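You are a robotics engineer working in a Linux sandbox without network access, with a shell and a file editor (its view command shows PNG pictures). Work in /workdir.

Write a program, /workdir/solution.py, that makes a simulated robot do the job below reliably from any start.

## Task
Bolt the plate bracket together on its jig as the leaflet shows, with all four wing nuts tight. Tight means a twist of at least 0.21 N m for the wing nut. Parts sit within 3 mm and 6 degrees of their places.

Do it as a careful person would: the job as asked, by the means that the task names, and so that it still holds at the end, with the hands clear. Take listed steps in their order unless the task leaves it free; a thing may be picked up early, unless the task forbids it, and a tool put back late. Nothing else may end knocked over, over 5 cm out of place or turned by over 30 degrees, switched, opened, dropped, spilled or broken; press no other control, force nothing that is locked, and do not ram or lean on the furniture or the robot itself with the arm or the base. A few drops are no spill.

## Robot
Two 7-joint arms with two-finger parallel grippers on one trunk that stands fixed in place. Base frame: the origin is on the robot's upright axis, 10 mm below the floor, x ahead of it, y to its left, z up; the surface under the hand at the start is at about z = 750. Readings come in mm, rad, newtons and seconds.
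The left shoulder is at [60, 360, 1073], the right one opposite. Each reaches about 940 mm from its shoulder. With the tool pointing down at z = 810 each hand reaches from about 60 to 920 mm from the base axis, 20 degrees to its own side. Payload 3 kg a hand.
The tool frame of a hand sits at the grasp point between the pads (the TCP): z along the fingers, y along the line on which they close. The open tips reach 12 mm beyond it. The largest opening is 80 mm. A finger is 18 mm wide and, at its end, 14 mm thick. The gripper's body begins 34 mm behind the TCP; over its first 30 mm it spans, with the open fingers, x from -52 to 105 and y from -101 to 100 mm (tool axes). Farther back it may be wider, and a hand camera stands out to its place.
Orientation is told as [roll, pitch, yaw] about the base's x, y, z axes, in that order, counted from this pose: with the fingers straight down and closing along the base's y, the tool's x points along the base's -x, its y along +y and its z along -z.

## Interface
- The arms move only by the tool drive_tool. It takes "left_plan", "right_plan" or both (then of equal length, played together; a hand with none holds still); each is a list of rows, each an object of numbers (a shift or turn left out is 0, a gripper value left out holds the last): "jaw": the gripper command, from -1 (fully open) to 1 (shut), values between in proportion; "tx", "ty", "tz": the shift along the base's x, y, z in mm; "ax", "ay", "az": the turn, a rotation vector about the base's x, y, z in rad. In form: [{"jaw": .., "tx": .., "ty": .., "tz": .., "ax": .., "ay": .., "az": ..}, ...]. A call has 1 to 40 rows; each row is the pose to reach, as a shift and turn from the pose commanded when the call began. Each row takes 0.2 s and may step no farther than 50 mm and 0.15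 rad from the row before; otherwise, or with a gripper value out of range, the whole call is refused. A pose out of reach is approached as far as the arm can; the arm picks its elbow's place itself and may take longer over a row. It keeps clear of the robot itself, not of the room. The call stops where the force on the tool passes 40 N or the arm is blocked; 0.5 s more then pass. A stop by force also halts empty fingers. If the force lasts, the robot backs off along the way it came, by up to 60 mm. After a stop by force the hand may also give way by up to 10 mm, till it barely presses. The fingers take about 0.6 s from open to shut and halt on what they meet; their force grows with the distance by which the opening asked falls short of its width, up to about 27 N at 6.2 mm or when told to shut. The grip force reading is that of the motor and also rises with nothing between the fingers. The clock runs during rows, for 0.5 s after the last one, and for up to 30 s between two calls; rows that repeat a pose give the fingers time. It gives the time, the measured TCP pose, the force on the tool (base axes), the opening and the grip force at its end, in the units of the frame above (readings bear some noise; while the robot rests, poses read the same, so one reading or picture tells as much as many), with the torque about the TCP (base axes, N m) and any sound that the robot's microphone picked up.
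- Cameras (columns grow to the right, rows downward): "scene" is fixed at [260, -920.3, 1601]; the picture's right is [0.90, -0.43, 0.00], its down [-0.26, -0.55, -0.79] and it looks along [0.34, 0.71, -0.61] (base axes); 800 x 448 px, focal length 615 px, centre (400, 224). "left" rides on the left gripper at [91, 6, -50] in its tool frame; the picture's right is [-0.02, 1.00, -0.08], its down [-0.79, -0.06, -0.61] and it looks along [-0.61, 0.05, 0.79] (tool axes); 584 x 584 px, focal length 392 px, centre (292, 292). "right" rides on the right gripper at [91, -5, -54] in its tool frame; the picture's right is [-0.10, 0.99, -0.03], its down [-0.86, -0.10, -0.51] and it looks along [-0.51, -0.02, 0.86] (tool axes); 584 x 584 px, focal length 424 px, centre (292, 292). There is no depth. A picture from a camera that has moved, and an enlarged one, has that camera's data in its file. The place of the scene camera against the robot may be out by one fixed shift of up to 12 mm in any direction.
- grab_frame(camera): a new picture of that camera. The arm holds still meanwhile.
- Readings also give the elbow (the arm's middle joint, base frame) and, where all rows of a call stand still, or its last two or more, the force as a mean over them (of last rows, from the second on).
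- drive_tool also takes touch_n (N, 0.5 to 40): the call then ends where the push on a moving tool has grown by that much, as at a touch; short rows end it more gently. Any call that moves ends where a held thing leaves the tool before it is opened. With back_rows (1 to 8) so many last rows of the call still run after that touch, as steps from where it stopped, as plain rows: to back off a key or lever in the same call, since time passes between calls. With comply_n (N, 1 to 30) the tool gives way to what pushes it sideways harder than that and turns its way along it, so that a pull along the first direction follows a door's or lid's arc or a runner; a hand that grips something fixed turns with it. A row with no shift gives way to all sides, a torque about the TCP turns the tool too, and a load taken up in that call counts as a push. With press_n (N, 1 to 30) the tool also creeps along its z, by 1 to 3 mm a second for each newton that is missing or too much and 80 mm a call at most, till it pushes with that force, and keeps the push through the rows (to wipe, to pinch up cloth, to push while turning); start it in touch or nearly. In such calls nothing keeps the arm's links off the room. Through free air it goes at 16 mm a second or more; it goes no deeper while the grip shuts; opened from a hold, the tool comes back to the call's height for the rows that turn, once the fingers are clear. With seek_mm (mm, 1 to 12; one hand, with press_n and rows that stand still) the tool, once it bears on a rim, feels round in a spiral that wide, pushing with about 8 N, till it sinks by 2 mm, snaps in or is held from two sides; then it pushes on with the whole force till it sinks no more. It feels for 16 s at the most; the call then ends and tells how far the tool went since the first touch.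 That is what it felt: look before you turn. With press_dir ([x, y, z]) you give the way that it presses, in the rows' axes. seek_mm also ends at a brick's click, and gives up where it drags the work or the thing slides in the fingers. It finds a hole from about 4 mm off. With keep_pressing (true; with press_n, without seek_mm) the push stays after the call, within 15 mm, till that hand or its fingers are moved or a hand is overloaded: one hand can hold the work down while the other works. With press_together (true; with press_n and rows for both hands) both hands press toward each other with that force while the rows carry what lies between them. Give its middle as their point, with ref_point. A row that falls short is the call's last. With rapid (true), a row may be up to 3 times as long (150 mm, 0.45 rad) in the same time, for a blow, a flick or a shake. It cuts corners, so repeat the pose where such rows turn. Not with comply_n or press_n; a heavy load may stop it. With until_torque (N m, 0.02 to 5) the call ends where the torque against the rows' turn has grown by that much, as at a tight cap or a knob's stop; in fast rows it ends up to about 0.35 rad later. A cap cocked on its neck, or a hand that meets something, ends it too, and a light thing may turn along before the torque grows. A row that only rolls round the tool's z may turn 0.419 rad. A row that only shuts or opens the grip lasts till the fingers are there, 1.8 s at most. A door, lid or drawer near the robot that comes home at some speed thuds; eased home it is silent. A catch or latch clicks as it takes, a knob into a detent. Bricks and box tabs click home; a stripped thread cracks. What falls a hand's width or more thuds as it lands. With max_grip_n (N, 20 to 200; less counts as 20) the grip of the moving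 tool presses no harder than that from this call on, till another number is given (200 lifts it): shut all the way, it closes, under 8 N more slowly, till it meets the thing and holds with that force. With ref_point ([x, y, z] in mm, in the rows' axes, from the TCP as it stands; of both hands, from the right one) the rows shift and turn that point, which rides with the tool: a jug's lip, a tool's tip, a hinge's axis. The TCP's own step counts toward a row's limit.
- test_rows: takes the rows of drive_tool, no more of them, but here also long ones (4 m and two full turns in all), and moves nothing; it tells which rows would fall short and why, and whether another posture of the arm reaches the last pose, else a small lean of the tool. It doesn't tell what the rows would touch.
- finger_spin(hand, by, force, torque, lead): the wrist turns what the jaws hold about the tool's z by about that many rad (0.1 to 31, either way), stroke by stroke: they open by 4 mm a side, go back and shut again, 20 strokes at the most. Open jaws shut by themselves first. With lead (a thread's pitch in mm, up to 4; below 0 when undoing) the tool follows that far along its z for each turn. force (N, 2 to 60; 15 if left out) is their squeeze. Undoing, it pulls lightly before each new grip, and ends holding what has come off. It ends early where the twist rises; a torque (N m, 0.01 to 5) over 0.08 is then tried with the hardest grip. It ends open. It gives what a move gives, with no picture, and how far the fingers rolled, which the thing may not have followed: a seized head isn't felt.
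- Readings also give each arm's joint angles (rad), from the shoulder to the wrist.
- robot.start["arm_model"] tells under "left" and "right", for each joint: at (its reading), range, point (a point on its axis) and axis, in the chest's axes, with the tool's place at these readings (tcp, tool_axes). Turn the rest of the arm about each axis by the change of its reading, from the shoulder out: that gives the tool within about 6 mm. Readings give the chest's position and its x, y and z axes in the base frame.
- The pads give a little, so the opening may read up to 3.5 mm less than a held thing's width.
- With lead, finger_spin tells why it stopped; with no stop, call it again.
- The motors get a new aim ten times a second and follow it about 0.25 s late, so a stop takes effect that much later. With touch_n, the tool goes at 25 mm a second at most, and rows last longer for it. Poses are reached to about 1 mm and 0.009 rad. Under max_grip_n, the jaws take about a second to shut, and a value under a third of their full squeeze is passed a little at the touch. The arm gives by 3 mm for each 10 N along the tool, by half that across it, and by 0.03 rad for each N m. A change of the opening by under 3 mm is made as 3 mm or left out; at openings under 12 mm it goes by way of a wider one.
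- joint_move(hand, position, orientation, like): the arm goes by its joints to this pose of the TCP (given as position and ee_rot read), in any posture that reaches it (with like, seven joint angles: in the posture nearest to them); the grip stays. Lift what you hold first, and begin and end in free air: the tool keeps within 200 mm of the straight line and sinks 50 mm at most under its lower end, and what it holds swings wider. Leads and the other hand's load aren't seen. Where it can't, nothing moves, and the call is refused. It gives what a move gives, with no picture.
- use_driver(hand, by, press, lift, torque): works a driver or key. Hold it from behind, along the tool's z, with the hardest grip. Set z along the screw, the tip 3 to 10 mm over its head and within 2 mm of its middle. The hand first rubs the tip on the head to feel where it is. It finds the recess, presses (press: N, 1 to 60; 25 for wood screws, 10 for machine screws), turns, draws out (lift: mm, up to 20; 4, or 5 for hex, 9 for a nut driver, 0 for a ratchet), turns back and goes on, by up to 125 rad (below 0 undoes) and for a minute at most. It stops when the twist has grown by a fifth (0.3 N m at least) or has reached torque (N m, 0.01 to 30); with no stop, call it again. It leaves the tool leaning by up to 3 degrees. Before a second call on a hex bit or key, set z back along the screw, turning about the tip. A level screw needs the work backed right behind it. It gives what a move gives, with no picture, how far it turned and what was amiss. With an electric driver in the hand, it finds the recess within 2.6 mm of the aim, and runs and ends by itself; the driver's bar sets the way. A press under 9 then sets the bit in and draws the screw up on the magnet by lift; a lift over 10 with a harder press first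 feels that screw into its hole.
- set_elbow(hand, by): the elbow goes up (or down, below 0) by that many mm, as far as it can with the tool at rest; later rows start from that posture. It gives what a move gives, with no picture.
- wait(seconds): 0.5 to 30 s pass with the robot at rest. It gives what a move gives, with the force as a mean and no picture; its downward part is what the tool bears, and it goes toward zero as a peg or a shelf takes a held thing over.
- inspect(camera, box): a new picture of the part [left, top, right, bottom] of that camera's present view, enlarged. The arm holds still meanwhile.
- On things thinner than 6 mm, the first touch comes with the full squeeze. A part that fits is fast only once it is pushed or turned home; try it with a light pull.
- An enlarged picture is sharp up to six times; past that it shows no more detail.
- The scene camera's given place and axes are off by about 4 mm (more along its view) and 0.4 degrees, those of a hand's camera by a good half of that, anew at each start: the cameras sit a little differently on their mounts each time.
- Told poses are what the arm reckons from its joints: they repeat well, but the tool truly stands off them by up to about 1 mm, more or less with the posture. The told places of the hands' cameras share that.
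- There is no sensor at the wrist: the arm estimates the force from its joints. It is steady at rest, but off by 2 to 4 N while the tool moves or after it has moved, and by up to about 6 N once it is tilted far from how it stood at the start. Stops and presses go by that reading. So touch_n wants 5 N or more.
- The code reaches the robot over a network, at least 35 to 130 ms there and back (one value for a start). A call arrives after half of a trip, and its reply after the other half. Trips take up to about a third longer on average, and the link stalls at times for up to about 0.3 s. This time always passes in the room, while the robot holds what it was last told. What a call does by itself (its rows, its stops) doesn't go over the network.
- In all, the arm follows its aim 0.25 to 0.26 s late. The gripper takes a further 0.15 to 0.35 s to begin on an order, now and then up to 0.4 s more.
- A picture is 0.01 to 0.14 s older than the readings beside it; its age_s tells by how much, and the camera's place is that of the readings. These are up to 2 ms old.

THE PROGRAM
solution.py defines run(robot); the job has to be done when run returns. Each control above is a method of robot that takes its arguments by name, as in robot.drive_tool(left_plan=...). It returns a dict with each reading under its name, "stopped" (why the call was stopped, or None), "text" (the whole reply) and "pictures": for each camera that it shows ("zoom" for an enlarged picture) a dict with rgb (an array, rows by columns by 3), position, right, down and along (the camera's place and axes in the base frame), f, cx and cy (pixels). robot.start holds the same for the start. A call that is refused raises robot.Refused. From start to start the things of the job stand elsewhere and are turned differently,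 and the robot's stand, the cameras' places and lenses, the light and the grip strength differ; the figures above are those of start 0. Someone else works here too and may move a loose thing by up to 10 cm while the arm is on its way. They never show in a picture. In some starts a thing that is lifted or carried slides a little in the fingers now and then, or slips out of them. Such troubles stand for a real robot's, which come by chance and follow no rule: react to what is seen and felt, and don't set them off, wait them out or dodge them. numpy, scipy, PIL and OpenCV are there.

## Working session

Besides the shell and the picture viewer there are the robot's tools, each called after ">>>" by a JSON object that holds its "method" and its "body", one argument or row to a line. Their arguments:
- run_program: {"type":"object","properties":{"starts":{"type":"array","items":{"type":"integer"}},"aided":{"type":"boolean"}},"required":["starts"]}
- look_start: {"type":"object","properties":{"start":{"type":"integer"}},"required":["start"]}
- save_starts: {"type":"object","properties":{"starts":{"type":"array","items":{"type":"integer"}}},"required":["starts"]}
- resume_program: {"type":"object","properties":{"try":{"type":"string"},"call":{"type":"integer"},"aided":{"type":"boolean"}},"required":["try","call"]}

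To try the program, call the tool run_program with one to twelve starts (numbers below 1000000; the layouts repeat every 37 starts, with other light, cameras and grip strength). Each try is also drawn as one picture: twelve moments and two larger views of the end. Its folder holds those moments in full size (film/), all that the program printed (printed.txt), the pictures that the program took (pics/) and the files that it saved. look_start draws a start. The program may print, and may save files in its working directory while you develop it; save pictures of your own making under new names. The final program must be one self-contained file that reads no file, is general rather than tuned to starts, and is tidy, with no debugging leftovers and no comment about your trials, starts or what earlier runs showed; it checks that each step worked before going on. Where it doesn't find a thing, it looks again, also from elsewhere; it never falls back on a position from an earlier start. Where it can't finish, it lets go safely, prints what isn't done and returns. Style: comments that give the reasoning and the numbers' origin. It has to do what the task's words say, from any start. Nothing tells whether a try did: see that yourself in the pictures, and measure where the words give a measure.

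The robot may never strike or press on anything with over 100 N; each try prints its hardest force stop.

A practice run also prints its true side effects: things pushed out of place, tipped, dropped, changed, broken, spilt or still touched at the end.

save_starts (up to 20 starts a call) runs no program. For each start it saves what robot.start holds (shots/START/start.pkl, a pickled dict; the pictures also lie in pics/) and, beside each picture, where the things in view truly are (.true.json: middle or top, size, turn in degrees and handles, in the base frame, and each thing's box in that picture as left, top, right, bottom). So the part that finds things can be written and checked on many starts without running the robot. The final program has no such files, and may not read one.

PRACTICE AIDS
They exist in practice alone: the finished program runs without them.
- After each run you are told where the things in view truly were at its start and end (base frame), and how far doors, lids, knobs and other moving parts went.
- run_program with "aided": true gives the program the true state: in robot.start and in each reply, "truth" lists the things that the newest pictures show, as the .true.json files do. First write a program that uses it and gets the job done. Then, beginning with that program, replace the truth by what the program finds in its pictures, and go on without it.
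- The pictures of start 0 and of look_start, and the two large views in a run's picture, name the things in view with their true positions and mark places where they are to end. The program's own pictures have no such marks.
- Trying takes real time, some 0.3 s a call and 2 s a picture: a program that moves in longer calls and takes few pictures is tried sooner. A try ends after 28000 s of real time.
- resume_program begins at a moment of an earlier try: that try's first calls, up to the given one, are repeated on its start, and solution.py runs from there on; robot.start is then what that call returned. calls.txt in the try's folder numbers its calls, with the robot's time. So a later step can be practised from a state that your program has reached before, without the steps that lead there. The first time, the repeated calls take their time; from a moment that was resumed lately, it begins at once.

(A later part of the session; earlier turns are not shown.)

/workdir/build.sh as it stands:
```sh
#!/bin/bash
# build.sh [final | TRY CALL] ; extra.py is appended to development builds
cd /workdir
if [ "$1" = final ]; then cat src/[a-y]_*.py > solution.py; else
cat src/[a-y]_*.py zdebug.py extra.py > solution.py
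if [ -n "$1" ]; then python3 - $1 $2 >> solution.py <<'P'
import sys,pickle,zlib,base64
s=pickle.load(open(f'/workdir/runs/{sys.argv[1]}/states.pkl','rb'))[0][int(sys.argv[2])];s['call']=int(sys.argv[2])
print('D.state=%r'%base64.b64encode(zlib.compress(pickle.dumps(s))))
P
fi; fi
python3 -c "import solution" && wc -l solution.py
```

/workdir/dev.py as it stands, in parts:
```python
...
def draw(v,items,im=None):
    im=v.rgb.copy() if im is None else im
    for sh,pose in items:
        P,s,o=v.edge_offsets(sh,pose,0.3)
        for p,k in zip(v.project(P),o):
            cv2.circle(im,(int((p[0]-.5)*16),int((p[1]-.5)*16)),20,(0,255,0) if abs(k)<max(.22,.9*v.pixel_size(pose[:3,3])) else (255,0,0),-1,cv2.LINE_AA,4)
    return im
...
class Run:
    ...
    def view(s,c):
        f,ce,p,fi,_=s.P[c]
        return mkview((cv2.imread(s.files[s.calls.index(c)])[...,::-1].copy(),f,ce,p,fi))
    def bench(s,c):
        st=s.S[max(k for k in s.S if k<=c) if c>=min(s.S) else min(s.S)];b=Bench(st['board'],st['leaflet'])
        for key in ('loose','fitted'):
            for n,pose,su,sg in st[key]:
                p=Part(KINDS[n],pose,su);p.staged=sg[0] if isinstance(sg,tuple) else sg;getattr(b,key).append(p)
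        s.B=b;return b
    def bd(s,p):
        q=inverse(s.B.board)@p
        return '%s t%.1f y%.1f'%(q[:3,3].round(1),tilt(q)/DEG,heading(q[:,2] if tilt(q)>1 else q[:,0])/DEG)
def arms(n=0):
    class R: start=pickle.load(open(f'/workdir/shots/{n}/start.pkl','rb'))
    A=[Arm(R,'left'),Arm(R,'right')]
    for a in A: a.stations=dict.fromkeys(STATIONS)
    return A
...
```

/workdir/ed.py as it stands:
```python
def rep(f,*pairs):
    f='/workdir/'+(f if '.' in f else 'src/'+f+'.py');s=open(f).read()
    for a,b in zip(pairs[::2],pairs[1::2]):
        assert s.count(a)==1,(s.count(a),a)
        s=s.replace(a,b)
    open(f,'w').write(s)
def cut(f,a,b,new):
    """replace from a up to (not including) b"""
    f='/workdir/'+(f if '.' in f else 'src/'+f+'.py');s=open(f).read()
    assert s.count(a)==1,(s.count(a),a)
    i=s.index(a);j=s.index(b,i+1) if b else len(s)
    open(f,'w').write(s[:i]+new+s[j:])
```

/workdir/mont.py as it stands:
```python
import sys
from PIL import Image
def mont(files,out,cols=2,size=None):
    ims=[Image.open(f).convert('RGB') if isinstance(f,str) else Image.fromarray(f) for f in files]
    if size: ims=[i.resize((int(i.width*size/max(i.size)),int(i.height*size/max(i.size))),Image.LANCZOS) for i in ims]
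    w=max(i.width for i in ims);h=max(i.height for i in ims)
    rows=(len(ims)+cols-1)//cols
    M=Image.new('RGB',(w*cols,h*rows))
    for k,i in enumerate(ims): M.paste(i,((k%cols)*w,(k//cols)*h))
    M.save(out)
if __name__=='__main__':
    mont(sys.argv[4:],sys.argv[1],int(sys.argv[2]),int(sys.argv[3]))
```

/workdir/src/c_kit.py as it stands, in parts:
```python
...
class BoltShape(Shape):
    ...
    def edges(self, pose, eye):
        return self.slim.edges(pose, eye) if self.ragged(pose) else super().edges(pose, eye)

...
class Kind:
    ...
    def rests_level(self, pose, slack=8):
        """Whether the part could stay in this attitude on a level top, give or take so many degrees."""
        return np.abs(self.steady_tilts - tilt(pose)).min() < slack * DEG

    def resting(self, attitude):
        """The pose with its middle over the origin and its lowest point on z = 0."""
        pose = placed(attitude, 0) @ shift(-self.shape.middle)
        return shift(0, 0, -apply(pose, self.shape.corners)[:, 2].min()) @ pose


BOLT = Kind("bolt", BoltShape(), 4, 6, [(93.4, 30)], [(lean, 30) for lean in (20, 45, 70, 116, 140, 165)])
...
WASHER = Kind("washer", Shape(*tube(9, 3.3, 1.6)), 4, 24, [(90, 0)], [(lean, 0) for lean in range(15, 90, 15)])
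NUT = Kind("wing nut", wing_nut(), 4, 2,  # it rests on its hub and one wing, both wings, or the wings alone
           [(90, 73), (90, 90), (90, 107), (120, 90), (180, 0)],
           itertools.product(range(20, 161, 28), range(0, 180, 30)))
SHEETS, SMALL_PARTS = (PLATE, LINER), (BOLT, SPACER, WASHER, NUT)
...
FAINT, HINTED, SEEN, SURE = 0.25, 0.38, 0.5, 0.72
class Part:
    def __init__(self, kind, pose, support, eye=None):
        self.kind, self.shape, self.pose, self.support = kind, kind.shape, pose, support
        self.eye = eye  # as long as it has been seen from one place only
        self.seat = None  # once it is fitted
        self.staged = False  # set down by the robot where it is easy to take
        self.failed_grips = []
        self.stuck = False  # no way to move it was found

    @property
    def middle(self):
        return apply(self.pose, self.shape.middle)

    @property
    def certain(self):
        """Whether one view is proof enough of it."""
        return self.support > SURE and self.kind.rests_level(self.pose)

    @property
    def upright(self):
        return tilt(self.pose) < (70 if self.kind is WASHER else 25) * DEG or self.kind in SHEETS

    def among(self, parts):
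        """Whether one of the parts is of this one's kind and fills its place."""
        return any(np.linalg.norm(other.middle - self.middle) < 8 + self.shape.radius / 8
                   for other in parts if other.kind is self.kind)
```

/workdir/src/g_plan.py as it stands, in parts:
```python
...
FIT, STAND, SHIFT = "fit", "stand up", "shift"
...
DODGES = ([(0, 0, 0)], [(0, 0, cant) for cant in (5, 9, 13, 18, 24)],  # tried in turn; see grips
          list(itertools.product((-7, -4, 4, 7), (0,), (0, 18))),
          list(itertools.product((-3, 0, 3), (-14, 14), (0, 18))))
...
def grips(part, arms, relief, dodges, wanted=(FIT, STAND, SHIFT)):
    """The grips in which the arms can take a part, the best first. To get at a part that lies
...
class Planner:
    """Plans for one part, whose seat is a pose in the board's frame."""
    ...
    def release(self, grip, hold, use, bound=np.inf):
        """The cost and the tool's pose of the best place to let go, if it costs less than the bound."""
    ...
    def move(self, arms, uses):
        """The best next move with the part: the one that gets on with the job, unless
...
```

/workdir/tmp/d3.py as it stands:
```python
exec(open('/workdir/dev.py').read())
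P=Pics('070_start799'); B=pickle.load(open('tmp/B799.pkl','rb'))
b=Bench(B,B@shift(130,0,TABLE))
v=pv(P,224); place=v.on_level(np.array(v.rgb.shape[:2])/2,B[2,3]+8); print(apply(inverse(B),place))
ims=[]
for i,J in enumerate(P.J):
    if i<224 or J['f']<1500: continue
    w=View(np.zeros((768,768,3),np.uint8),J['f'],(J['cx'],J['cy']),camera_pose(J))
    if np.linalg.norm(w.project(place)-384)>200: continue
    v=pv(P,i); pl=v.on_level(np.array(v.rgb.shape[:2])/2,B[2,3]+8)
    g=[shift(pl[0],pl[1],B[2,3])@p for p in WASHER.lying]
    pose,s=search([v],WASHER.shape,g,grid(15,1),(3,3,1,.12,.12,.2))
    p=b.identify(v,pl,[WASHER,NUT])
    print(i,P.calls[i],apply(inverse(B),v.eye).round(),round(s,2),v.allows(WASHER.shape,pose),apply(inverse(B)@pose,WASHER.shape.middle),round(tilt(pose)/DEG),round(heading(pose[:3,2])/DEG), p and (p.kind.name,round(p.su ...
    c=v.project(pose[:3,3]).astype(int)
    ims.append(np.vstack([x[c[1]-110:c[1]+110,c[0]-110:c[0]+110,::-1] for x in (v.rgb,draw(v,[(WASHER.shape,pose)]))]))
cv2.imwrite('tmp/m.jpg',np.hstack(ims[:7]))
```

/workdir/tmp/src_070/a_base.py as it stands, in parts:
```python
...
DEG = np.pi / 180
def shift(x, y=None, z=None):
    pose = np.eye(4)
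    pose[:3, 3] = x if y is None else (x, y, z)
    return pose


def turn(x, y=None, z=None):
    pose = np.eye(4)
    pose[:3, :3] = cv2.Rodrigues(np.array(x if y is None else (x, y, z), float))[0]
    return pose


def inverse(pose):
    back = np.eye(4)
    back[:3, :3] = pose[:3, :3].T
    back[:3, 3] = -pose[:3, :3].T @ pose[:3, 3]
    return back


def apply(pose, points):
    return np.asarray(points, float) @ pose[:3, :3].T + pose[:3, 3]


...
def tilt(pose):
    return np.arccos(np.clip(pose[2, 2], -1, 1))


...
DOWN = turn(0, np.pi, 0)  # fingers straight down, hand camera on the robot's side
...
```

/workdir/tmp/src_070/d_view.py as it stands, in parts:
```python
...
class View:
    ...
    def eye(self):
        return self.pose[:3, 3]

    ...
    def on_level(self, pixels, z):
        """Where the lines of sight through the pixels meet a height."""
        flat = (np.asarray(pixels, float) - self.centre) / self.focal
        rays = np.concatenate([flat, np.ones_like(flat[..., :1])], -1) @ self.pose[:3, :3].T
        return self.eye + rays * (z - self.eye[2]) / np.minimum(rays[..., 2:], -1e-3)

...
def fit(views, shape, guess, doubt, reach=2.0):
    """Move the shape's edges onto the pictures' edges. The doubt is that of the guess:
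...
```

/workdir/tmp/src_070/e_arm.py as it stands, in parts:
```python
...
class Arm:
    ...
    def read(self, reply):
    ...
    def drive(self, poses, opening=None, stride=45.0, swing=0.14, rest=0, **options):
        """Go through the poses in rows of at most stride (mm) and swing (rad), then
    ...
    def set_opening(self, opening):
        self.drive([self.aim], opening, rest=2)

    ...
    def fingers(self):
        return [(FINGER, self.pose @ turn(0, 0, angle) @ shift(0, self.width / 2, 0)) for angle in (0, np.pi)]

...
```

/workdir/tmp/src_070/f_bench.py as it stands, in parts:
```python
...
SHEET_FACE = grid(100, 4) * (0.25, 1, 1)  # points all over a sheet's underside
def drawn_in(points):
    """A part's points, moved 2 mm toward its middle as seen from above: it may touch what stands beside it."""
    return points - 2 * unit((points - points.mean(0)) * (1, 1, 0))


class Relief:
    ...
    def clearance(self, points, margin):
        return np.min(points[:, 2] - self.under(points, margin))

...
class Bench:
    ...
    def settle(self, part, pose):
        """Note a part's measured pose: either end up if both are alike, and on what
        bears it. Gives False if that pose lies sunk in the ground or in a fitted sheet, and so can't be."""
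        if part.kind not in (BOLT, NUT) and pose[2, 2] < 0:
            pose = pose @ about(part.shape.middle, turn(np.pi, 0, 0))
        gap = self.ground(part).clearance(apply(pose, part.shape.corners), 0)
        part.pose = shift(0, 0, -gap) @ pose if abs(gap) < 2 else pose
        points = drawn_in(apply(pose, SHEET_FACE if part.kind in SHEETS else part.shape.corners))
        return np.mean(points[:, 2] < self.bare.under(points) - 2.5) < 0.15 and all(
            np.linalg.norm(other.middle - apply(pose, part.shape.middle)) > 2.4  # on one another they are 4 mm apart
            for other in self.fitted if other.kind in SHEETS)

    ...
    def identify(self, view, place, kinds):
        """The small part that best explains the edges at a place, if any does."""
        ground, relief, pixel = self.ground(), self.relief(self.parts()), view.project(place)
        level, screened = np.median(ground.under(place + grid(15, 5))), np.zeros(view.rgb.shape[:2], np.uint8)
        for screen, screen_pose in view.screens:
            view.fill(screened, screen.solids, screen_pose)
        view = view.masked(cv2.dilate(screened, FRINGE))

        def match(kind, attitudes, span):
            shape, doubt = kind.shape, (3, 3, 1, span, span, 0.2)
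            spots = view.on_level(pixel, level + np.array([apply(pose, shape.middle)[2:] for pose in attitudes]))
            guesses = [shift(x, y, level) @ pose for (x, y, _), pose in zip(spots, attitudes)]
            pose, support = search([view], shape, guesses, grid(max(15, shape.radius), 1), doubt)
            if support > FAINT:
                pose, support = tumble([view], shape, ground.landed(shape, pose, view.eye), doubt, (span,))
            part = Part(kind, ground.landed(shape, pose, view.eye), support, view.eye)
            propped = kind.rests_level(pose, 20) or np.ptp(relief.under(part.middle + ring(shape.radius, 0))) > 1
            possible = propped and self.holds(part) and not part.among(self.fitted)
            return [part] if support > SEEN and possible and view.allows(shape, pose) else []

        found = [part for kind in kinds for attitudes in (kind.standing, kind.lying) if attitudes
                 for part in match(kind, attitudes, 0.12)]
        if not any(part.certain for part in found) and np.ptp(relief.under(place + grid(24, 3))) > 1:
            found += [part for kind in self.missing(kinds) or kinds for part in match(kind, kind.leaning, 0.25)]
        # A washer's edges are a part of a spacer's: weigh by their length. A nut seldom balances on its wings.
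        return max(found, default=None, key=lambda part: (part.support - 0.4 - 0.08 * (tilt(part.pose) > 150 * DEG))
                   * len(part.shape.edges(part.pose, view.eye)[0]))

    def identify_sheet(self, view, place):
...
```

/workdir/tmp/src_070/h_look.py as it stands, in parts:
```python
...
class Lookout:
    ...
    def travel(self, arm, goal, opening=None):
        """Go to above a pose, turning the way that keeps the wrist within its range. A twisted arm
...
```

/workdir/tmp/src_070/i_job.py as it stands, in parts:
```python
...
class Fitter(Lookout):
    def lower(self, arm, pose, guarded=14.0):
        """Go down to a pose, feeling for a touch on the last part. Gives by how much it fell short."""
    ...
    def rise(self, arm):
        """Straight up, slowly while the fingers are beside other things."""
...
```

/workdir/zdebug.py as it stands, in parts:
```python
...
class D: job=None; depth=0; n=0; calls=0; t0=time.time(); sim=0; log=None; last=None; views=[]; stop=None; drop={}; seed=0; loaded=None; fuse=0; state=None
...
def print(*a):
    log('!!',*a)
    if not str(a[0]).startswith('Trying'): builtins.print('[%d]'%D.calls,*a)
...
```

```bash
cd /workdir && cp extra.py tmp/extra_plain.py && cat > extra.py <<'E'
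D.stop=lambda j,k,s: k is NUT or D.calls>900
_restore=restore
def restore(j,s):
    aims=[a.aim for a in j.arms]
    _restore(j,s)
    for a,aim in zip(j.arms,aims): a.aim=aim
    j.out=set(j.arms);j.bench.loose=[];j.bench.searched=False;j.bench.last_loss=j.bench.board[:3,3]
E
./build.sh 071_start799 455; sed -n 1,204p src/e_arm.py | grep -n "self.aim =" 
```

```text
2392 solution.py
51:        self.aim = self.pose  # the commanded pose, which the rows count from
131:            self.aim = self.pose if stopped else part[-1]
174:            self.aim = self.pose if stopped else pose
179:        self.aim = self.aim if there else self.pose
```

>>> {"method": "resume_program", "body": {
  "try": "070_start799",
  "call": 587,
  "aided": true
}}

```text
start 799: the program ran to its end; ended at 1441 s after 120 calls; force stops 0; side effects: none; picture: runs/072_start799/film.png
truly, at the start (base frame, mm): slim bracket plate middle [655.0, 77.0, 757.0], turned 83.0 degrees; grey felt liner middle [771.0, 271.0, 758.0], turned 155.0 degrees; slim bracket plate middle [785.0, 378.0, 757.0], turned 172.0 degrees; long bolt middle [877.0, 137.0, 761.0], turned -28.0 degrees; white spacer middle [617.0, -128.0, 749.0], turned -20.0 degrees; wide washer middle [684.0, -97.0, 752.0], turned 84.0 degrees; long bolt middle [534.0, -111.0, 752.0], turned -128.0 degrees; white spacer middle [851.0, -91.0, 749.0], turned 180.0 degrees; wide washer middle [678.0, -155.0, 752.0], turned -93.0 degrees; long bolt middle [583.0, -14.0, 761.0], turned 179.0 degrees; white spacer middle [842.0, -157.0, 749.0], turned 127.0 degrees; wide washer middle [671.0, -213.0, 752.0], turned 67.0 degrees; long bolt middle [673.0, -55.0, 761.0], turned -162.0 degrees; white spacer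 middle [550.0, -294.0, 749.0], turned 116.0 degrees; wide washer middle [664.0, -270.0, 752.0], turned 75.0 degrees; wing nut middle [725.0, -167.0, 748.0], turned -130.0 degrees
truly, at the end (base frame, mm): slim bracket plate middle [790.0, 63.0, 765.0], turned 83.0 degrees; grey felt liner middle [789.0, 61.0, 769.0], turned 84.0 degrees; slim bracket plate middle [789.0, 63.0, 789.0], turned 83.0 degrees; long bolt middle [799.0, 151.0, 779.0], turned -97.0 degrees; wide washer middle [786.0, 32.0, 791.0], turned 134.0 degrees; long bolt middle [792.0, 92.0, 779.0], turned -157.0 degrees; wide washer middle [779.0, -27.0, 791.0], turned -15.0 degrees; long bolt middle [785.0, 32.0, 779.0], turned -157.0 degrees; wide washer middle [792.0, 92.0, 791.0], turned -50.0 degrees; long bolt middle [778.0, -28.0, 779.0], turned -156.0 degrees; wide washer middle [800.0, 152.0, 791.0], turned 1.0 degrees; wing nut middle [724.0, -168.0, 748.0], turned -130.0 degrees; wing nut middle [721.0, 180.0, 748.0], turned 178.0 degrees; wing nut middle [837.0, -259.0, 748.0], turned 77.0 degrees; bracket jig middle [789.0, 62.0, 752.0], turned -97.0 degrees; bracket kit board middle [729.0, 69.0, 744.0], turned -97.0 degrees
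[575] fitted 15 real 1050 MB 432
```

```bash
cd /workdir; sed -E 's/ +/ /g' runs/072_start799/log.txt | cut -c1-170 | head -90
```

```text
 460 1203.6 see_jig -> left [ 0.56 -0.07 0. ] t0.0 y0.0 [0.97] (0.2s)
 463 1213.6 see_jig -> right [-0.49 -0.88 -0. ] t0.0 y0.0 [0.99] (0.2s)
 463 1213.6 survey 
 463 1213.6 survey -> ['washer', 'wing nut'] (0.0s)
 463 1213.6 survey 
 466 1216.8 identify -> [-101.09 36.99 8.35] washer [-99.42 35.21 9.09] t89.8 y-29.6 [] (1.1s)
 467 1216.8 identify -> [-85.07 96.64 8.32] wing nut [-79.72 98.58 6.94] t90.7 y-175.5 [] (2.2s)
 472 1224.7 identify -> [ 14.86 179.71 8. ] None [] (5.9s)
 473 1224.7 identify -> [172.24 109.11 -0.73] None [] (5.4s)
 481 1251.7 identify -> [-45.28 52.62 9.58] None [] (5.4s)
 486 1263.4 identify -> [ -34.95 -234.42 8.4 ] wing nut [ -30.39 -241.03 6.84] t90.1 y-123.9 [] (1.7s)
 487 1263.4 identify -> [ 89.93 -313.6 8.06] wing nut [ 76.76 -312.36 6.79] t90.2 y83.5 [] (1.2s)
 488 1263.4 identify -> [ -98.88 -238.17 8.37] washer [ -94. -238.06 8.4 ] t68.9 y77.4 [] (2.2s)
 492 1275.2 measure -> left [ -94. -241.68 0.54] t0.4 y25.3 [0.81] (2.0s)
 497 1283.2 identify -> [ 25.01 101.57 27.58] None [] (5.0s)
 505 1305.4 identify -> [ -67.71 -378.99 8.45] wing nut [ -67.6 -371.68 6.7 ] t90.4 y8.3 [] (1.3s)
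 505 1305.4 survey -> [] (36.6s)
 505 1305.4 choose washer [30. 48.6]
 505 1305.4 move -> none (1.0s)
 505 1305.4 move -> shift washer at [ -94. -241.68 0.07] t0.4 y25.3 cost 4.56 grip 1.28 R [ -94.01 -241.67 11.22] lean0 roll27 (0.5s)
 509 1314.8 measure -> right [ -94.04 -241.91 0.67] t0.6 y25.3 [0.87] (0.5s)
 509 1314.8 move -> shift washer at [ -94.04 -241.91 0.09] t0.6 y25.3 cost 4.54 grip 1.26 R [ -94.04 -241.91 11.22] lean0 roll27 (0.1s)
 509 1314.8 pick 
 513 1323.9 lower -> 1.50 R [ -94.04 -241.91 11.22] lean0 roll27 (0.0s)
 516 1328.2 pick -> w 15.6 hold [ 0.55 0. 12.72] (0.1s)
 517 1330.6 check_hold w 15.6
 518 1330.6 check_hold -> [ 0.27 -0.39 0.1 ] [-0.13 -1.59 -1.21] [0.94] (0.0s)
 520 1333.2 lower -> -0.12 R [-128.73 -58.96 27.3 ] lean1 roll12 (0.0s)
 523 1336.3 identify -> [-129.28 -59.6 15.19] washer [-129.86 -59.84 14.33] t0.3 y2.6 [] (0.5s)
 523 1336.3 choose washer [30. 48.6]
 523 1336.3 move -> fit washer at [-129.86 -59.84 14.04] t0.3 y2.6 cost 2.00 grip 0.70 L [-130.8 -59.95 23.79] lean6 roll30 (0.7s)
 528 1351.3 measure -> left [-129.73 -59.89 13.72] t1.8 y-10.8 [0.97] (0.5s)
 528 1351.3 move -> fit washer at [-129.73 -59.89 14.27] t1.8 y-10.8 cost 2.12 grip 0.75 L [-129.76 -59.87 25.21] lean0 roll-15 (0.8s)
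 528 1351.3 pick 
 532 1358.9 lower -> 1.58 L [-129.76 -59.87 25.21] lean0 roll-15 (0.0s)
 535 1363.2 pick -> w 15.6 hold [-0.1 -0. 12.72] (0.1s)
 536 1368.2 check_hold w 15.6
 537 1368.2 check_hold -> [ 0.06 -0.16 0.05] [-0.1 1.19 1.25] [0.95] (0.1s)
 538 1369.8 settle_at -> [-0.46 -0.24 -0.45] [-0.15 -0.03 -0.12] (0.0s)
 538 1369.8 line_up -> part at [ 0.07 29.65 59.68] t0.2 y-134.5 [0.95, 0.75] (0.2s)
 539 1371.2 lower -> 0.40 L [-0.38 29.12 61.65] lean1 roll-147 (0.0s)
 542 1374.3 note_fitted -> washer 14 real 957 (0.0s)
 542 1374.3 fit -> ['[-0.34 29.7 48.46] t0.3 y-135.0'] [0.81] (0.3s)
 542 1374.3 choose washer [90. 48.6]
 542 1374.3 move -> none (1.0s)
 546 1382.0 measure -> left [-99.73 36.31 8.25] t90.1 y-25.9 [0.95] (0.5s)
 546 1382.0 move -> none (0.2s)
 546 1382.0 move -> none (1.0s)
 546 1382.0 nudge -> L [-88.78 53.64 16.2 ] lean15 roll47 None way [-33.31 -22.14 -0.02] (9.8s)
 549 1401.6 . drive_tool {'touch_n': 8.0} F [0.2, -0.1, 1.1] T [0.01, 0.18, -0.06] w 0.0 at [-88.78 54.07 16.31] ['stopped in row 5 (left hand): the force on the tool cha
 549 1401.6 lower -> 0.11 L [-88.78 53.64 16.2 ] lean15 roll47 (0.0s)
 554 1410.7 see_jig -> left [0.52 0.02 0. ] t0.0 y0.0 [0.97] (0.2s)
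 554 1410.7 survey 
 554 1410.7 survey -> ['washer'] (0.0s)
 554 1410.7 survey 
 557 1413.1 identify -> [-108.61 25.6 8.38] washer [-104.47 27.36 0.15] t0.9 y10.8 [] (1.3s)
 557 1413.1 survey -> [] (1.6s)
 557 1413.1 choose washer [90. 48.6]
 557 1413.1 move -> fit washer at [-104.47 27.36 0.14] t0.9 y10.8 cost 1.93 grip 0.82 L [-104.48 27.35 11.21] lean0 roll7 (0.4s)
 561 1421.4 measure -> left [-104.49 26.78 1.07] t0.5 y5.3 [0.77] (0.6s)
 561 1421.4 move -> fit washer at [-104.49 26.78 0.08] t0.5 y5.3 cost 1.93 grip 0.87 L [-104.5 26.78 11.21] lean0 roll7 (0.2s)
 561 1421.4 pick 
 565 1428.7 lower -> 1.59 L [-104.5 26.78 11.21] lean0 roll7 (0.0s)
 568 1432.8 pick -> w 16.8 hold [ 0.15 0.01 12.82] (0.1s)
 569 1435.0 check_hold w 16.8
 570 1435.0 check_hold -> [-0.23 -0.12 -0.73] [ 0.02 -0.41 -0.39] [0.98] (0.0s)
 571 1436.6 settle_at -> [ 0.15 -0.27 0.05] [-0.23 -0.01 -0.19] (0.0s)
 571 1436.6 line_up -> part at [-0.18 89.65 59.27] t0.2 y15.4 [0.98, 0.8] (0.2s)
 572 1438.0 lower -> 0.95 L [ 0.03 89.54 60.91] lean1 roll10 (0.0s)
 575 1440.9 note_fitted -> washer 15 real 1050 (0.0s)
 575 1440.9 fit -> ['[-0.47 89.56 49.72] t0.4 y15.6'] [0.94] (0.3s)
 575 1440.9 !! fitted 15 real 1050 MB 432
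```

```bash
cd /workdir && cat > tmp/d6.py <<'E'
exec(open('/workdir/dev.py').read())
R=Run('072_start799'); b=R.bench(542); A=arms(0)
p=[q for q in b.loose if q.kind is WASHER][0]
pl=Planner(b,A,p,shift(0,90,48.6))
for d in DODGES:
    G=grips(p,A,pl.relief,d); print(len(G),[(round(g.cost,1),g.uses,round(tilt(g.tool)/DEG)) for g in G[:5]])
    for g in G[:3]:
        for u in g.uses: print('  ',u,pl.release(g,inverse(g.tool)@p.pose,u)[0])
print(len(pl.spots))
# free places
rng=np.random.default_rng(0)
for k in range(12):
    pose=b.board@shift(rng.uniform(-200,90),rng.uniform(-380,380),0)@WASHER.resting(turn(0,0,rng.uniform(0,6.3))@turn(0,np.pi/2,0))
    q=Part(WASHER,pose,1)
    if b.bare.clearance(apply(pose,WASHER.shape.corners),1)<-1: continue
    b.loose=[x for x in b.loose if x.kind is not WASHER]+[q]
    pl=Planner(b,A,q,shift(0,90,48.6));m=pl.move(A,(FIT,STAND,SHIFT))
    if m.grip:
        hold=inverse(m.grip.tool)@pose;c,t=pl.release(m.grip,hold,m.use)
        print(R.bd(pose),m.use,round(m.cost,1),R.bd(t@hold))
    else: print(R.bd(pose),None)
b=R.bench(505); b.loose=[x for x in b.loose if x.kind is not WASHER]
v=R.view(488);pl=v.on_level(np.array([292,292]),b.level+8)
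q=b.identify(v,pl,[WASHER]);print(R.bd(q.pose),q.support)
g=b.board@shift(-94,-241.7,0);print(fit([v],WASHER.shape,g,(3,3,1,.1,.1,.1))[1])
cv2.imwrite('tmp/m.jpg',np.hstack([x[192:392,192:392,::-1] for x in (v.rgb,draw(v,[(q.shape,q.pose)]))]))
E
python3 tmp/d6.py
```

```text
0 []
0 []
0 []
0 []
12
[ -16.1 -175.2    9. ] t90.0 y14.8 stand up 2.7 [-128.7  -60.1   19.5] t157.2 y164.8
[-195.9  238.5    9. ] t90.0 y-30.5 stand up 1.2 [-100.   207.3   19.5] t157.2 y-90.5
[-23.3 174.6   9. ] t90.0 y-163.8 None
[ 70.4 240.    9. ] t90.0 y1.0 stand up 1.9 [-100.   207.3   19.5] t157.2 y-88.9
[-148.3  276.2    9. ] t90.0 y-164.6 stand up 1.8 [-99.9 303.3  18. ] t22.8 y-104.6
[-113.9  -58.9    9. ] t90.0 y10.2 stand up 2.2 [-128.7   60.1   19.5] t157.2 y-169.8
[-163.5  130.3    9. ] t90.0 y-126.4 stand up 1.4 [-100.   206.7   18. ] t22.8 y83.6
[ 84.9 141.7   9. ] t90.0 y-125.2 None
[ -93.8 -241.6    0.2] t0.8 y2.5 0.7816056740786289
0.7614456413332711
```

View /workdir/tmp/m.jpg

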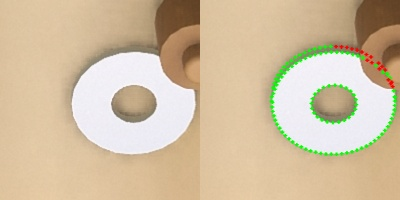

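```bash
cd /workdir && diff -r src tmp/src_070; cat > tmp/d7.py <<'E'
exec(open('/workdir/dev.py').read())
R=Run('072_start799'); b=R.bench(542); A=arms(0)
p=[q for q in b.loose if q.kind is WASHER][0]
for name,others in (('all',None),('without the stack',[q for q in b.loose if q is not p]),('without loose nuts',b.fitted)):
    pl=Planner(b,A,p,shift(0,90,48.6),others); print(name,len(grips(p,A,pl.relief,DODGES[0])))
b=R.bench(505); b.loose=[x for x in b.loose if x.kind is not WASHER]
v=R.view(488)
for dx in (-2,0,2):
  for dy in (-2,0,2):
    pl=apply(b.board,(-98.88+dx,-238.17+dy,8.37))
    q=b.identify(v,pl,[WASHER,NUT]);print(dx,dy,q and (q.kind.name,R.bd(q.pose),round(q.support,2)))
E
python3 tmp/d7.py
```

```text
diff -r src/c_kit.py tmp/src_070/c_kit.py
126c126
< WASHER = Kind("washer", Shape(*tube(9, 3.3, 1.6)), 4, 24, [(90, 0)], [(lean, 0) for lean in range(15, 90, 15)])
---
> WASHER = Kind("washer", Shape(*tube(9, 3.3, 1.6)), 4, 24, [], [(lean, 0) for lean in range(15, 75, 15)])
156c156
<         return tilt(self.pose) < (70 if self.kind is WASHER else 25) * DEG or self.kind in SHEETS
---
>         return tilt(self.pose) < 25 * DEG or self.kind in (PLATE, LINER, WASHER)
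diff -r src/g_plan.py tmp/src_070/g_plan.py
59,60c59
<     rim = Pinch(across(kind.height / 2, 18, side), 7, wide, (STAND, SHIFT))
<     return [rim] if kind is WASHER else [rim, Pinch(across(8, 16, pose[:3, 2]), 5, wide, (SHIFT,))]
---
>     return [Pinch(across(8, 18, side), 7, wide, (STAND, SHIFT)), Pinch(across(8, 16, pose[:3, 2]), 5, wide, (SHIFT,))]
103c102
<         backward = part.kind in (BOLT, NUT) and square[:3, 0] @ part.pose[:3, 2] > 0.2
---
>         backward = part.kind is not SPACER and square[:3, 0] @ part.pose[:3, 2] > 0.2
182c181
<             axis = (tool @ hold)[:3, 2] * (1 if kind in (BOLT, NUT) else np.sign(hold[0, 2]))
---
>             axis = (tool @ hold)[:3, 2] * (np.sign(hold[0, 2]) if kind is SPACER else 1)
all 0
without the stack 19
without loose nuts 0
-2 -2 ('washer', '[ -93.8 -241.6    0.2] t0.8 y2.2', np.float64(0.77))
-2 0 ('washer', '[ -94.  -237.9    8.6] t69.0 y94.0', np.float64(0.74))
-2 2 ('washer', '[ -93.8 -241.5    0.4] t0.8 y10.2', np.float64(0.72))
0 -2 ('washer', '[ -93.8 -241.6    0.2] t0.8 y2.4', np.float64(0.8))
0 0 ('washer', '[ -93.8 -241.5    0.4] t0.8 y10.0', np.float64(0.74))
0 2 ('washer', '[ -93.8 -241.6    0.2] t0.7 y2.4', np.float64(0.79))
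2 -2 ('washer', '[ -93.8 -241.6    0.2] t0.8 y17.0', np.float64(0.79))
2 0 ('washer', '[ -93.8 -241.6    0.2] t0.8 y9.9', np.float64(0.76))
2 2 ('washer', '[ -93.8 -241.6    0.2] t0.7 y2.4', np.float64(0.8))
```

```bash
cd /workdir && python3 - <<'E'
from ed import *
rep('f_bench',"""        # A washer's edges are a part of a spacer's: weigh by their length. A nut seldom balances on its wings.
        return max(found, default=None, key=lambda part: (part.support - 0.4 - 0.08 * (tilt(part.pose) > 150 * DEG))
                   * len(part.shape.edges(part.pose, view.eye)[0]))
""","""        return max(found, default=None, key=merit)
""","""        found = [part for kind in kinds for attitudes in (kind.standing, kind.lying) if attitudes
                 for part in match(kind, attitudes, 0.12)]
""","""        def merit(part):
            # A nut seldom balances on its wings, or a washer on its edge.
            balanced = tilt(part.pose) > (60 if part.kind is WASHER else 150) * DEG
            # A washer's edges are a part of a spacer's: weigh by their length.
            return (part.support - 0.4 - 0.08 * balanced) * len(part.shape.edges(part.pose, view.eye)[0])

        found = [part for kind in kinds for attitudes in (kind.standing, kind.lying)
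                 for part in match(kind, attitudes, 0.12)]
""")
E
cat > tmp/extra_res.py <<'E'
D.stop=lambda j,k,s: k is NUT or D.calls>900
_restore=restore
def restore(j,s):
    aims=[a.aim for a in j.arms]
    _restore(j,s)
    for a,aim in zip(j.arms,aims): a.aim=aim
    j.out=set(j.arms);j.bench.loose=[];j.bench.searched=False;j.bench.last_loss=j.bench.board[:3,3]
E
cp tmp/extra_res.py extra.py; cat >> extra.py <<'E'
    arm=j.arms[0];B=j.bench.board
    tool=B@shift(-99.4,37.0,22)@turn(0,0,(63.5-90)*DEG)@DOWN
    tool=min((tool,tool@turn(0,0,np.pi)),key=lambda t:t[0,0])
    j.travel(arm,tool,14);j.lower(arm,tool);arm.set_opening(0);arm.drive([shift(0,0,30)@arm.aim],stride=5)
    goal=shift(B[:3,:3]@(-60,110,0))@tool
    arm.drive([shift(0,0,30)@goal],stride=10);j.lower(arm,goal);arm.set_opening(14);j.rise(arm)
    j.bench.last_loss=goal[:3,3]
E
./build.sh 071_start799 455; python3 tmp/d7.py | tail -9 | cut -c1-70; python3 tmp/d3.py | cut -c1-130
```

```text
2403 solution.py
-2 -2 ('washer', '[ -93.8 -241.6    0.2] t0.8 y2.2', np.float64(0.77))
-2 0 ('washer', '[ -93.8 -241.4    0.4] t0.8 y10.1', np.float64(0.73))
-2 2 ('washer', '[ -93.8 -241.5    0.4] t0.8 y10.2', np.float64(0.72))
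0 -2 ('washer', '[ -93.8 -241.6    0.2] t0.8 y2.4', np.float64(0.8))
0 0 ('washer', '[ -93.8 -241.5    0.4] t0.8 y10.0', np.float64(0.74))
0 2 ('washer', '[ -93.8 -241.6    0.2] t0.7 y2.4', np.float64(0.79))
2 -2 ('washer', '[ -93.8 -241.6    0.2] t0.8 y17.0', np.float64(0.79))
2 0 ('washer', '[ -93.8 -241.6    0.2] t0.8 y9.9', np.float64(0.76))
2 2 ('washer', '[ -93.8 -241.6    0.2] t0.7 y2.4', np.float64(0.8))
[-95.838  38.15    7.926]
224 595 [ 77. 116. 323.] 0.86 True [-99.153  37.169   9.134] 90 57 ('washer', np.float64(0.85), 90)
267 706 [-89. 195. 323.] 0.92 True [-100.239   36.962    9.084] 90 57 ('washer', np.float64(0.9), 90)
273 713 [-68.  77. 313.] 0.88 True [-99.567  37.111   9.057] 90 57 ('washer', np.float64(0.88), 90)
319 798 [-129.  -26.  322.] 0.89 True [-99.638  35.951   9.058] 90 57 ('washer', np.float64(0.87), 90)
377 897 [ 78. 116. 323.] 0.83 True [-99.109  37.073   9.145] 90 57 ('washer', np.float64(0.8), 90)
431 991 [-215.  171.  283.] 0.97 True [-100.582   36.667    9.002] 90 -123 ('washer', np.float64(0.94), 90)
438 999 [-133.   84.  295.] 0.88 False [-100.046   37.158    9.051] 90 -123 None
490 1091 [-129.  -26.  323.] 0.88 True [-99.695  35.704   9.08 ] 90 -123 ('washer', np.float64(0.87), 90)
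546 1187 [ 40. 171. 322.] 0.9 True [-99.487  37.313   9.143] 90 -123 ('washer', np.float64(0.89), 90)
```

>>> {"method": "resume_program", "body": {
  "try": "070_start799",
  "call": 587,
  "aided": true
}}

```text
start 799: the program ran to its end; ended at 1734 s after 242 calls; force stops 0; side effects: none; picture: runs/073_start799/film.png
truly, at the start (base frame, mm): slim bracket plate middle [655.0, 77.0, 757.0], turned 83.0 degrees; grey felt liner middle [771.0, 271.0, 758.0], turned 155.0 degrees; slim bracket plate middle [785.0, 378.0, 757.0], turned 172.0 degrees; long bolt middle [877.0, 137.0, 761.0], turned -28.0 degrees; white spacer middle [617.0, -128.0, 749.0], turned -20.0 degrees; wide washer middle [684.0, -97.0, 752.0], turned 84.0 degrees; long bolt middle [534.0, -111.0, 752.0], turned -128.0 degrees; white spacer middle [851.0, -91.0, 749.0], turned 180.0 degrees; wide washer middle [678.0, -155.0, 752.0], turned -93.0 degrees; long bolt middle [583.0, -14.0, 761.0], turned 179.0 degrees; white spacer middle [842.0, -157.0, 749.0], turned 127.0 degrees; wide washer middle [671.0, -213.0, 752.0], turned 67.0 degrees; long bolt middle [673.0, -55.0, 761.0], turned -162.0 degrees; white spacer middle [550.0, -294.0, 749.0], turned 116.0 degrees; wide washer middle [664.0, -270.0, 752.0], turned 75.0 degrees; wing nut middle [725.0, -167.0, 748.0], turned -130.0 degrees
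truly, at the end (base frame, mm): slim bracket plate middle [790.0, 63.0, 765.0], turned 83.0 degrees; grey felt liner middle [789.0, 61.0, 769.0], turned 84.0 degrees; slim bracket plate middle [789.0, 63.0, 789.0], turned 83.0 degrees; long bolt middle [799.0, 151.0, 779.0], turned -97.0 degrees; wide washer middle [785.0, 32.0, 791.0], turned 135.0 degrees; long bolt middle [792.0, 92.0, 779.0], turned -157.0 degrees; wide washer middle [779.0, -28.0, 791.0], turned -14.0 degrees; long bolt middle [785.0, 32.0, 779.0], turned -157.0 degrees; wide washer middle [793.0, 92.0, 791.0], turned 109.0 degrees; long bolt middle [778.0, -28.0, 779.0], turned -157.0 degrees; wide washer middle [799.0, 152.0, 791.0], turned -52.0 degrees; wing nut middle [724.0, -168.0, 748.0], turned -130.0 degrees; wing nut middle [721.0, 180.0, 748.0], turned 178.0 degrees; wing nut middle [837.0, -259.0, 748.0], turned 77.0 degrees; bracket jig middle [789.0, 62.0, 752.0], turned -97.0 degrees; bracket kit board middle [729.0, 69.0, 744.0], turned -97.0 degrees
[697] fitted 15 real 654 MB 421
```

```bash
cd /workdir; sed -E 's/ +/ /g' runs/073_start799/log.txt | grep -vE "identify.*None|survey $|check_hold w|settle_at|pick $" | cut -c1-150 | head -100
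```

```text
 461 1207.3 lower -> 0.00 L [-99.4 37. 22. ] lean0 roll-12 (0.0s)
 466 1216.2 lower -> 0.17 L [-159.4 147. 22. ] lean0 roll-20 (0.0s)
 470 1223.1 see_jig -> left [ 0.54 -0.51 0. ] t0.0 y0.0 [0.95] (0.2s)
 473 1232.8 see_jig -> right [-1.33 -0.9 -0. ] t0.0 y0.1 [0.99] (0.2s)
 473 1232.8 survey -> ['washer', 'wing nut'] (0.0s)
 480 1245.2 identify -> [-82.57 105.93 8.37] wing nut [-79.59 100.67 6.51] t89.7 y-175.0 [] (1.4s)
 485 1254.7 identify -> [-95.97 186.26 12.97] wing nut [-90.3 180.39 28.96] t91.0 y-178.3 [] (6.1s)
 489 1268.3 measure -> left None [0.2] (0.5s)
 512 1328.1 identify -> [ -95.45 -240.44 8.44] washer [ -93.83 -241.95 0.66] t2.7 y9.4 [] (1.6s)
 513 1328.1 identify -> [ -49.75 -242.28 8.46] wing nut [ -30.57 -241.39 6.74] t89.9 y-124.2 [] (1.6s)
 516 1333.7 identify -> [ -64.59 -373.47 8.36] wing nut [ -66.57 -371.83 6.57] t90.6 y8.6 [] (2.3s)
 519 1338.8 identify -> [ 82.11 -311.66 8.05] wing nut [ 76.88 -312.35 6.82] t90.0 y83.5 [] (1.2s)
 540 1375.7 survey -> ['washer'] (45.5s)
 545 1388.3 measure -> left None [0.11] (0.6s)
 549 1393.1 measure -> left None [0.09] (0.6s)
 549 1393.1 choose washer [30. 48.6]
 549 1393.1 move -> shift washer at [ -93.83 -241.95 0.43] t2.7 y9.4 cost 4.53 grip 1.04 R [ -93.82 -241.91 11.22] lean0 roll42 (0.6s)
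 554 1408.7 measure -> right [ -94.18 -241.42 0.46] t1.6 y2.0 [0.93] (0.6s)
 554 1408.7 move -> shift washer at [ -94.18 -241.42 0.24] t1.6 y2.0 cost 4.44 grip 1.16 R [ -94.19 -241.4 11.22] lean0 roll27 (0.2s)
 558 1415.2 lower -> 1.50 R [ -94.19 -241.4 11.22] lean0 roll27 (0.0s)
 561 1419.5 pick -> w 15.6 hold [ 0.22 -0.01 12.37] (0.1s)
 563 1421.7 check_hold -> [-0.11 -0.01 -0.55] [-0.62 -1.65 0.44] [0.97] (0.0s)
 565 1424.3 lower -> 0.27 R [-128.86 -59.89 26.61] lean1 roll13 (0.0s)
 568 1427.5 identify -> [-129.19 -60.36 15.87] washer [-129.17 -60.65 14.35] t0.4 y1.5 [] (0.5s)
 568 1427.5 choose washer [30. 48.6]
 568 1427.5 move -> fit washer at [-129.17 -60.65 14.04] t0.4 y1.5 cost 2.17 grip 0.90 L [-129.17 -60.66 25.21] lean0 roll-45 (0.8s)
 573 1442.7 measure -> left [-129.11 -60.61 13.87] t1.5 y-13.6 [0.91] (0.6s)
 573 1442.7 move -> fit washer at [-129.11 -60.61 14.16] t1.5 y-13.6 cost 2.11 grip 0.82 L [-129.12 -60.62 25.21] lean0 roll-90 (0.7s)
 577 1449.3 lower -> 1.67 L [-129.12 -60.62 25.21] lean0 roll-90 (0.0s)
 580 1453.4 pick -> w 15.6 hold [-0.61 -0. 12.73] (0.2s)
 582 1457.0 check_hold -> [-3.2 -0.08 -0.35] [-0.09 -2.11 0.79] [0.98] (0.3s)
 582 1457.0 !! Trying again: the washer has slid in the fingers.
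 585 1461.7 check_hold -> [ 0.21 -0.04 0.31] [0.04 0.22 0.05] [1.0] (0.0s)
 587 1464.3 lower -> -0.03 L [-127.51 63.22 27.22] lean0 roll-100 (0.0s)
 590 1467.6 identify -> [-129.14 59.76 15.29] washer [-128.7 60.79 14.79] t3.1 y8.0 [] (0.5s)
 592 1472.0 see_jig -> left [ 0.81 -0.46 0. ] t0.0 y0.0 [0.9] (0.2s)
 592 1472.0 check_stack 
 592 1472.0 choose washer [30. 48.6]
 592 1472.0 move -> fit washer at [-128.7 60.79 14.28] t3.1 y8.0 cost 2.00 grip 0.74 L [-128.69 60.83 25.21] lean0 roll-100 (0.9s)
 596 1480.2 measure -> left [-128.93 60.01 14.24] t2.5 y3.3 [0.91] (0.6s)
 596 1480.2 move -> fit washer at [-128.93 60.01 14.38] t2.5 y3.3 cost 2.06 grip 0.67 L [-128.97 60.02 25.21] lean0 roll-10 (0.8s)
 600 1489.4 lower -> -0.52 L [-128.97 60.02 25.21] lean0 roll-10 (0.0s)
 603 1493.3 pick -> w 15.6 hold [ 1.65 0. 10.59] (0.2s)
 604 1495.7 . drive_tool {} F [-0.3, 0.1, 0.7] T [0.13, 0.11, -0.1] w 0.0 at [-84.94 50.19 77.81] ['stopped in row 9 (left hand): the held thing left 
 604 1495.7 !! Trying again: the left arm was stopped on its way: stopped in row 9 (left hand): the held thing left the tool; the commanded pose is no
 607 1499.0 see_jig -> left [0.65 0.91 0. ] t0.0 y0.0 [0.99] (0.2s)
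 607 1499.0 check_stack 
 607 1499.0 survey -> ['washer'] (0.0s)
 610 1501.4 identify -> [-95.41 56.68 8.43] washer [-95.88 54.76 0.48] t1.7 y4.3 [] (1.1s)
 611 1501.4 identify -> [ 12.95 -42.07 57. ] washer [ -4.74 -26.61 57.86] t96.9 y129.6 [] (1.0s)
 611 1501.4 survey -> [] (2.5s)
 611 1501.4 choose washer [30. 48.6]
 611 1501.4 move -> stand up washer at [ -3.47 -27.56 57.62] t83.1 y129.6 cost 1.52 grip 0.40 L [ -3.51 -27.53 64.38] lean32 roll-19 (0.3s)
 615 1513.2 measure -> left [ 0.04 -30.8 48.75] t1.7 y126.3 [0.91] (1.2s)
 615 1513.2 move -> none (7.6s)
 615 1513.2 move -> none (18.2s)
 615 1513.2 nudge -> none (9.3s)
 615 1513.2 !! Trying again: the washer can't be moved as it lies.
 618 1549.1 see_jig -> left [0.62 0.46 0. ] t0.0 y0.0 [0.98] (0.2s)
 618 1549.1 check_stack 
 622 1555.6 measure -> left [ -0.09 -30.72 49.51] t1.4 y126.7 [1.0] (0.6s)
 622 1555.6 choose washer [30. 48.6]
 622 1555.6 move -> none (17.7s)
 622 1555.6 move -> fit washer at [-95.88 54.76 0.26] t1.7 y4.3 cost 2.14 grip 0.75 L [-95.91 54.77 11.21] lean0 roll-10 (0.6s)
 622 1555.6 move -> none (18.2s)
 626 1591.5 measure -> left [-96.09 54.06 0.2 ] t1.9 y18.8 [0.86] (0.6s)
 626 1591.5 move -> fit washer at [-96.09 54.06 0.29] t1.9 y18.8 cost 2.18 grip 0.73 L [-96.1 54.04 11.21] lean0 roll-10 (0.3s)
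 630 1598.3 lower -> 1.49 L [-96.1 54.04 11.21] lean0 roll-10 (0.0s)
 633 1602.7 pick -> w 15.6 hold [ 0.71 0.03 12.31] (0.2s)
 635 1606.0 check_hold -> [0.07 0.08 0.03] [ 1.03 -0.1 1.02] [0.98] (0.0s)
 636 1607.6 line_up -> part at [-0.53 29.78 59.42] t0.2 y90.4 [0.98, 0.69] (0.2s)
 637 1609.0 lower -> -0.05 L [ 0.49 30.26 62.21] lean1 roll63 (0.0s)
 640 1612.1 note_fitted -> washer 14 real 475 (0.0s)
 640 1612.1 fit -> ['[-0.13 29.2 49.85] t0.3 y89.8'] [0.93] (0.3s)
 640 1612.1 choose washer [90. 48.6]
 640 1612.1 move -> none (19.2s)
 640 1612.1 move -> none (18.9s)
 640 1612.1 move -> none (19.1s)
 640 1612.1 !! Trying again: no washer was found that can be taken.
 643 1647.7 see_jig -> left [0.71 0.32 0. ] t0.0 y0.0 [0.98] (0.2s)
 643 1647.7 check_stack 
 643 1647.7 survey -> ['washer'] (0.0s)
 661 1671.4 identify -> [-158.17 147.31 8.33] washer [-159.87 146.91 9.19] t90.0 y153.8 [] (1.5s)
 661 1671.4 survey -> [] (5.1s)
 661 1671.4 choose washer [90. 48.6]
 661 1671.4 move -> stand up washer at [-159.16 148.34 8.97] t90.0 y153.8 cost 1.25 grip 0.00 L [-160.33 145.98 15.1 ] lean22 roll-110 (1.4s)
 665 1681.0 measure -> left [-158.84 147.97 8.51] t90.1 y152.9 [0.89] (0.6s)
 665 1681.0 move -> stand up washer at [-159.54 146.54 8.96] t89.9 y152.9 cost 1.25 grip 0.00 L [-160.01 145.61 15.09] lean22 roll-110 (1.3s)
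 669 1689.7 lower -> -0.03 L [-160.01 145.61 15.09] lean22 roll-110 (0.0s)
 672 1693.8 pick -> w 16.0 hold [ 2.81 -0. 5.45] (0.1s)
 674 1697.2 check_hold -> [0.36 0.1 0.56] [ 0.04 0.48 -0.06] [1.0] (0.0s)
 676 1699.9 lower -> -0.03 L [-99.65 200.21 20.03] lean45 roll-85 (0.0s)
 679 1703.4 identify -> [-100.47 207.23 18.68] washer [-100.38 206.63 14.6 ] t1.9 y10.9 [] (0.6s)
 679 1703.4 choose washer [90. 48.6]
 679 1703.4 move -> fit washer at [-100.38 206.63 14.29] t1.9 y10.9 cost 1.70 grip 0.40 L [-100.4 206.65 24.09] lean0 roll-83 (1.0s)
 683 1712.3 measure -> left [-100.42 206.41 13.96] t1.2 y-3.2 [0.89] (0.6s)
 683 1712.3 move -> fit washer at [-100.42 206.41 14.14] t1.2 y-3.2 cost 1.84 grip 0.40 L [-100.44 206.42 23.94] lean0 roll-98 (0.6s)
 687 1720.9 lower -> -0.24 L [-100.44 206.42 23.94] lean0 roll-98 (0.0s)
 690 1724.8 pick -> w 16.4 hold [0.31 0.01 9.46] (0.1s)
 692 1728.3 check_hold -> [-0.07 -0.31 -0.22] [0.4 0.37 0.45] [0.95] (0.1s)
```

```bash
cd /workdir && python3 - <<'E'
from ed import *
rep('f_bench',"""        def merit(part):
            # A nut seldom balances on its wings, or a washer on its edge.
            balanced = tilt(part.pose) > (60 if part.kind is WASHER else 150) * DEG
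            # A washer's edges are a part of a spacer's: weigh by their length.
            return (part.support - 0.4 - 0.08 * balanced) * len(part.shape.edges(part.pose, view.eye)[0])

""","","""        return max(found, default=None, key=merit)
""","""        # A washer's edges are a part of a spacer's: weigh by their length.
        return max(found, default=None, key=lambda part: (part.support - 0.4 - 0.08 * part.balanced)
                   * len(part.shape.edges(part.pose, view.eye)[0]))
""",'''        """Note a part's measured pose: either end up if both are alike, and on what
        bears it. Gives False if that pose lies sunk in the ground or in a fitted sheet, and so can't be."""
''','''        """Note a part's measured pose: either end up if both are alike, and on what
        bears it. Gives False if that pose lies sunk in the ground or in a fitted part, and so can't be."""
''',"""        points = drawn_in(apply(pose, SHEET_FACE if part.kind in SHEETS else part.shape.corners))
""","""        if part.kind in SMALL_PARTS and part.among(self.fitted):
            return False
        points = drawn_in(apply(pose, SHEET_FACE if part.kind in SHEETS else part.shape.corners))
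""")
rep('c_kit','''    @property
    def certain(self):
        """Whether one view is proof enough of it."""
        return self.support > SURE and self.kind.rests_level(self.pose)
''','''    @property
    def balanced(self):
        """Whether it is a nut on its wings or a washer on its edge. Both are rare, and
        from 45 degrees a flat washer has the same outline as one on its edge."""
        return tilt(self.pose) > (60 if self.kind is WASHER else 150) * DEG

    @property
    def certain(self):
        """Whether one view is proof enough of it."""
        return self.support > SURE and self.kind.rests_level(self.pose) and not self.balanced
''','''    def upright(self):
''','''    def upright(self):
        """Whether it can be taken as it is assembled; a leaning washer or sheet yields to the fingers."""
''')
E
grep -n "settle(\|\.certain" src/*.py
cat > tmp/d8.py <<'E'
exec(open('/workdir/dev.py').read())
R=Run('073_start799'); b=R.bench(592); b.loose=[x for x in b.loose if x.kind is not WASHER]
v=R.view(611);v.screens+=[(o.shape,o.pose) for o in b.fitted if o.kind is BOLT]
q=b.identify(v,apply(b.board,(12.95,-42.07,57)),[WASHER,NUT]);print(q and (R.bd(q.pose),q.support,q.certain))
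w=Part(WASHER,np.eye(4),1)
print('twin of a fitted washer',b.settle(w,b.board@shift(0.04,-30.8,48.75)),'| free seat',b.settle(w,b.board@shift(0,30,48.75)),'| beside a fitted one',b.settle(w,b.board@shift(13,-30,49.5)))
b=R.bench(640); b.loose=[x for x in b.loose if x.kind is not WASHER]
q=b.identify(R.view(661),apply(b.board,(-158.17,147.31,8.33)),[WASHER,NUT]);print(q and (R.bd(q.pose),q.support,q.certain))
E
python3 tmp/d8.py
```

```text
src/f_bench.py:136:    def settle(self, part, pose):
src/f_bench.py:153:            self.settle(part, part.pose)
src/f_bench.py:215:        if not any(part.certain for part in found) and np.ptp(relief.under(place + grid(24, 3))) > 1:
src/f_bench.py:236:                if part.certain:
src/h_look.py:143:        if pose is None or not self.bench.settle(part, pose):
src/h_look.py:279:            doubtful += [] if part.certain else [part]
src/h_look.py:297:                if not part.certain and part in bench.loose:
src/i_job.py:149:            self.bench.settle(part, seen.pose)
('[ -3.6 -27.4  57.9] t83.0 y144.0', np.float64(0.7954400946149938), False)
twin of a fitted washer False | free seat True | beside a fitted one True
('[-159.2  148.4    9.2] t90.0 y-116.3', np.float64(0.8381159967684472), False)
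```

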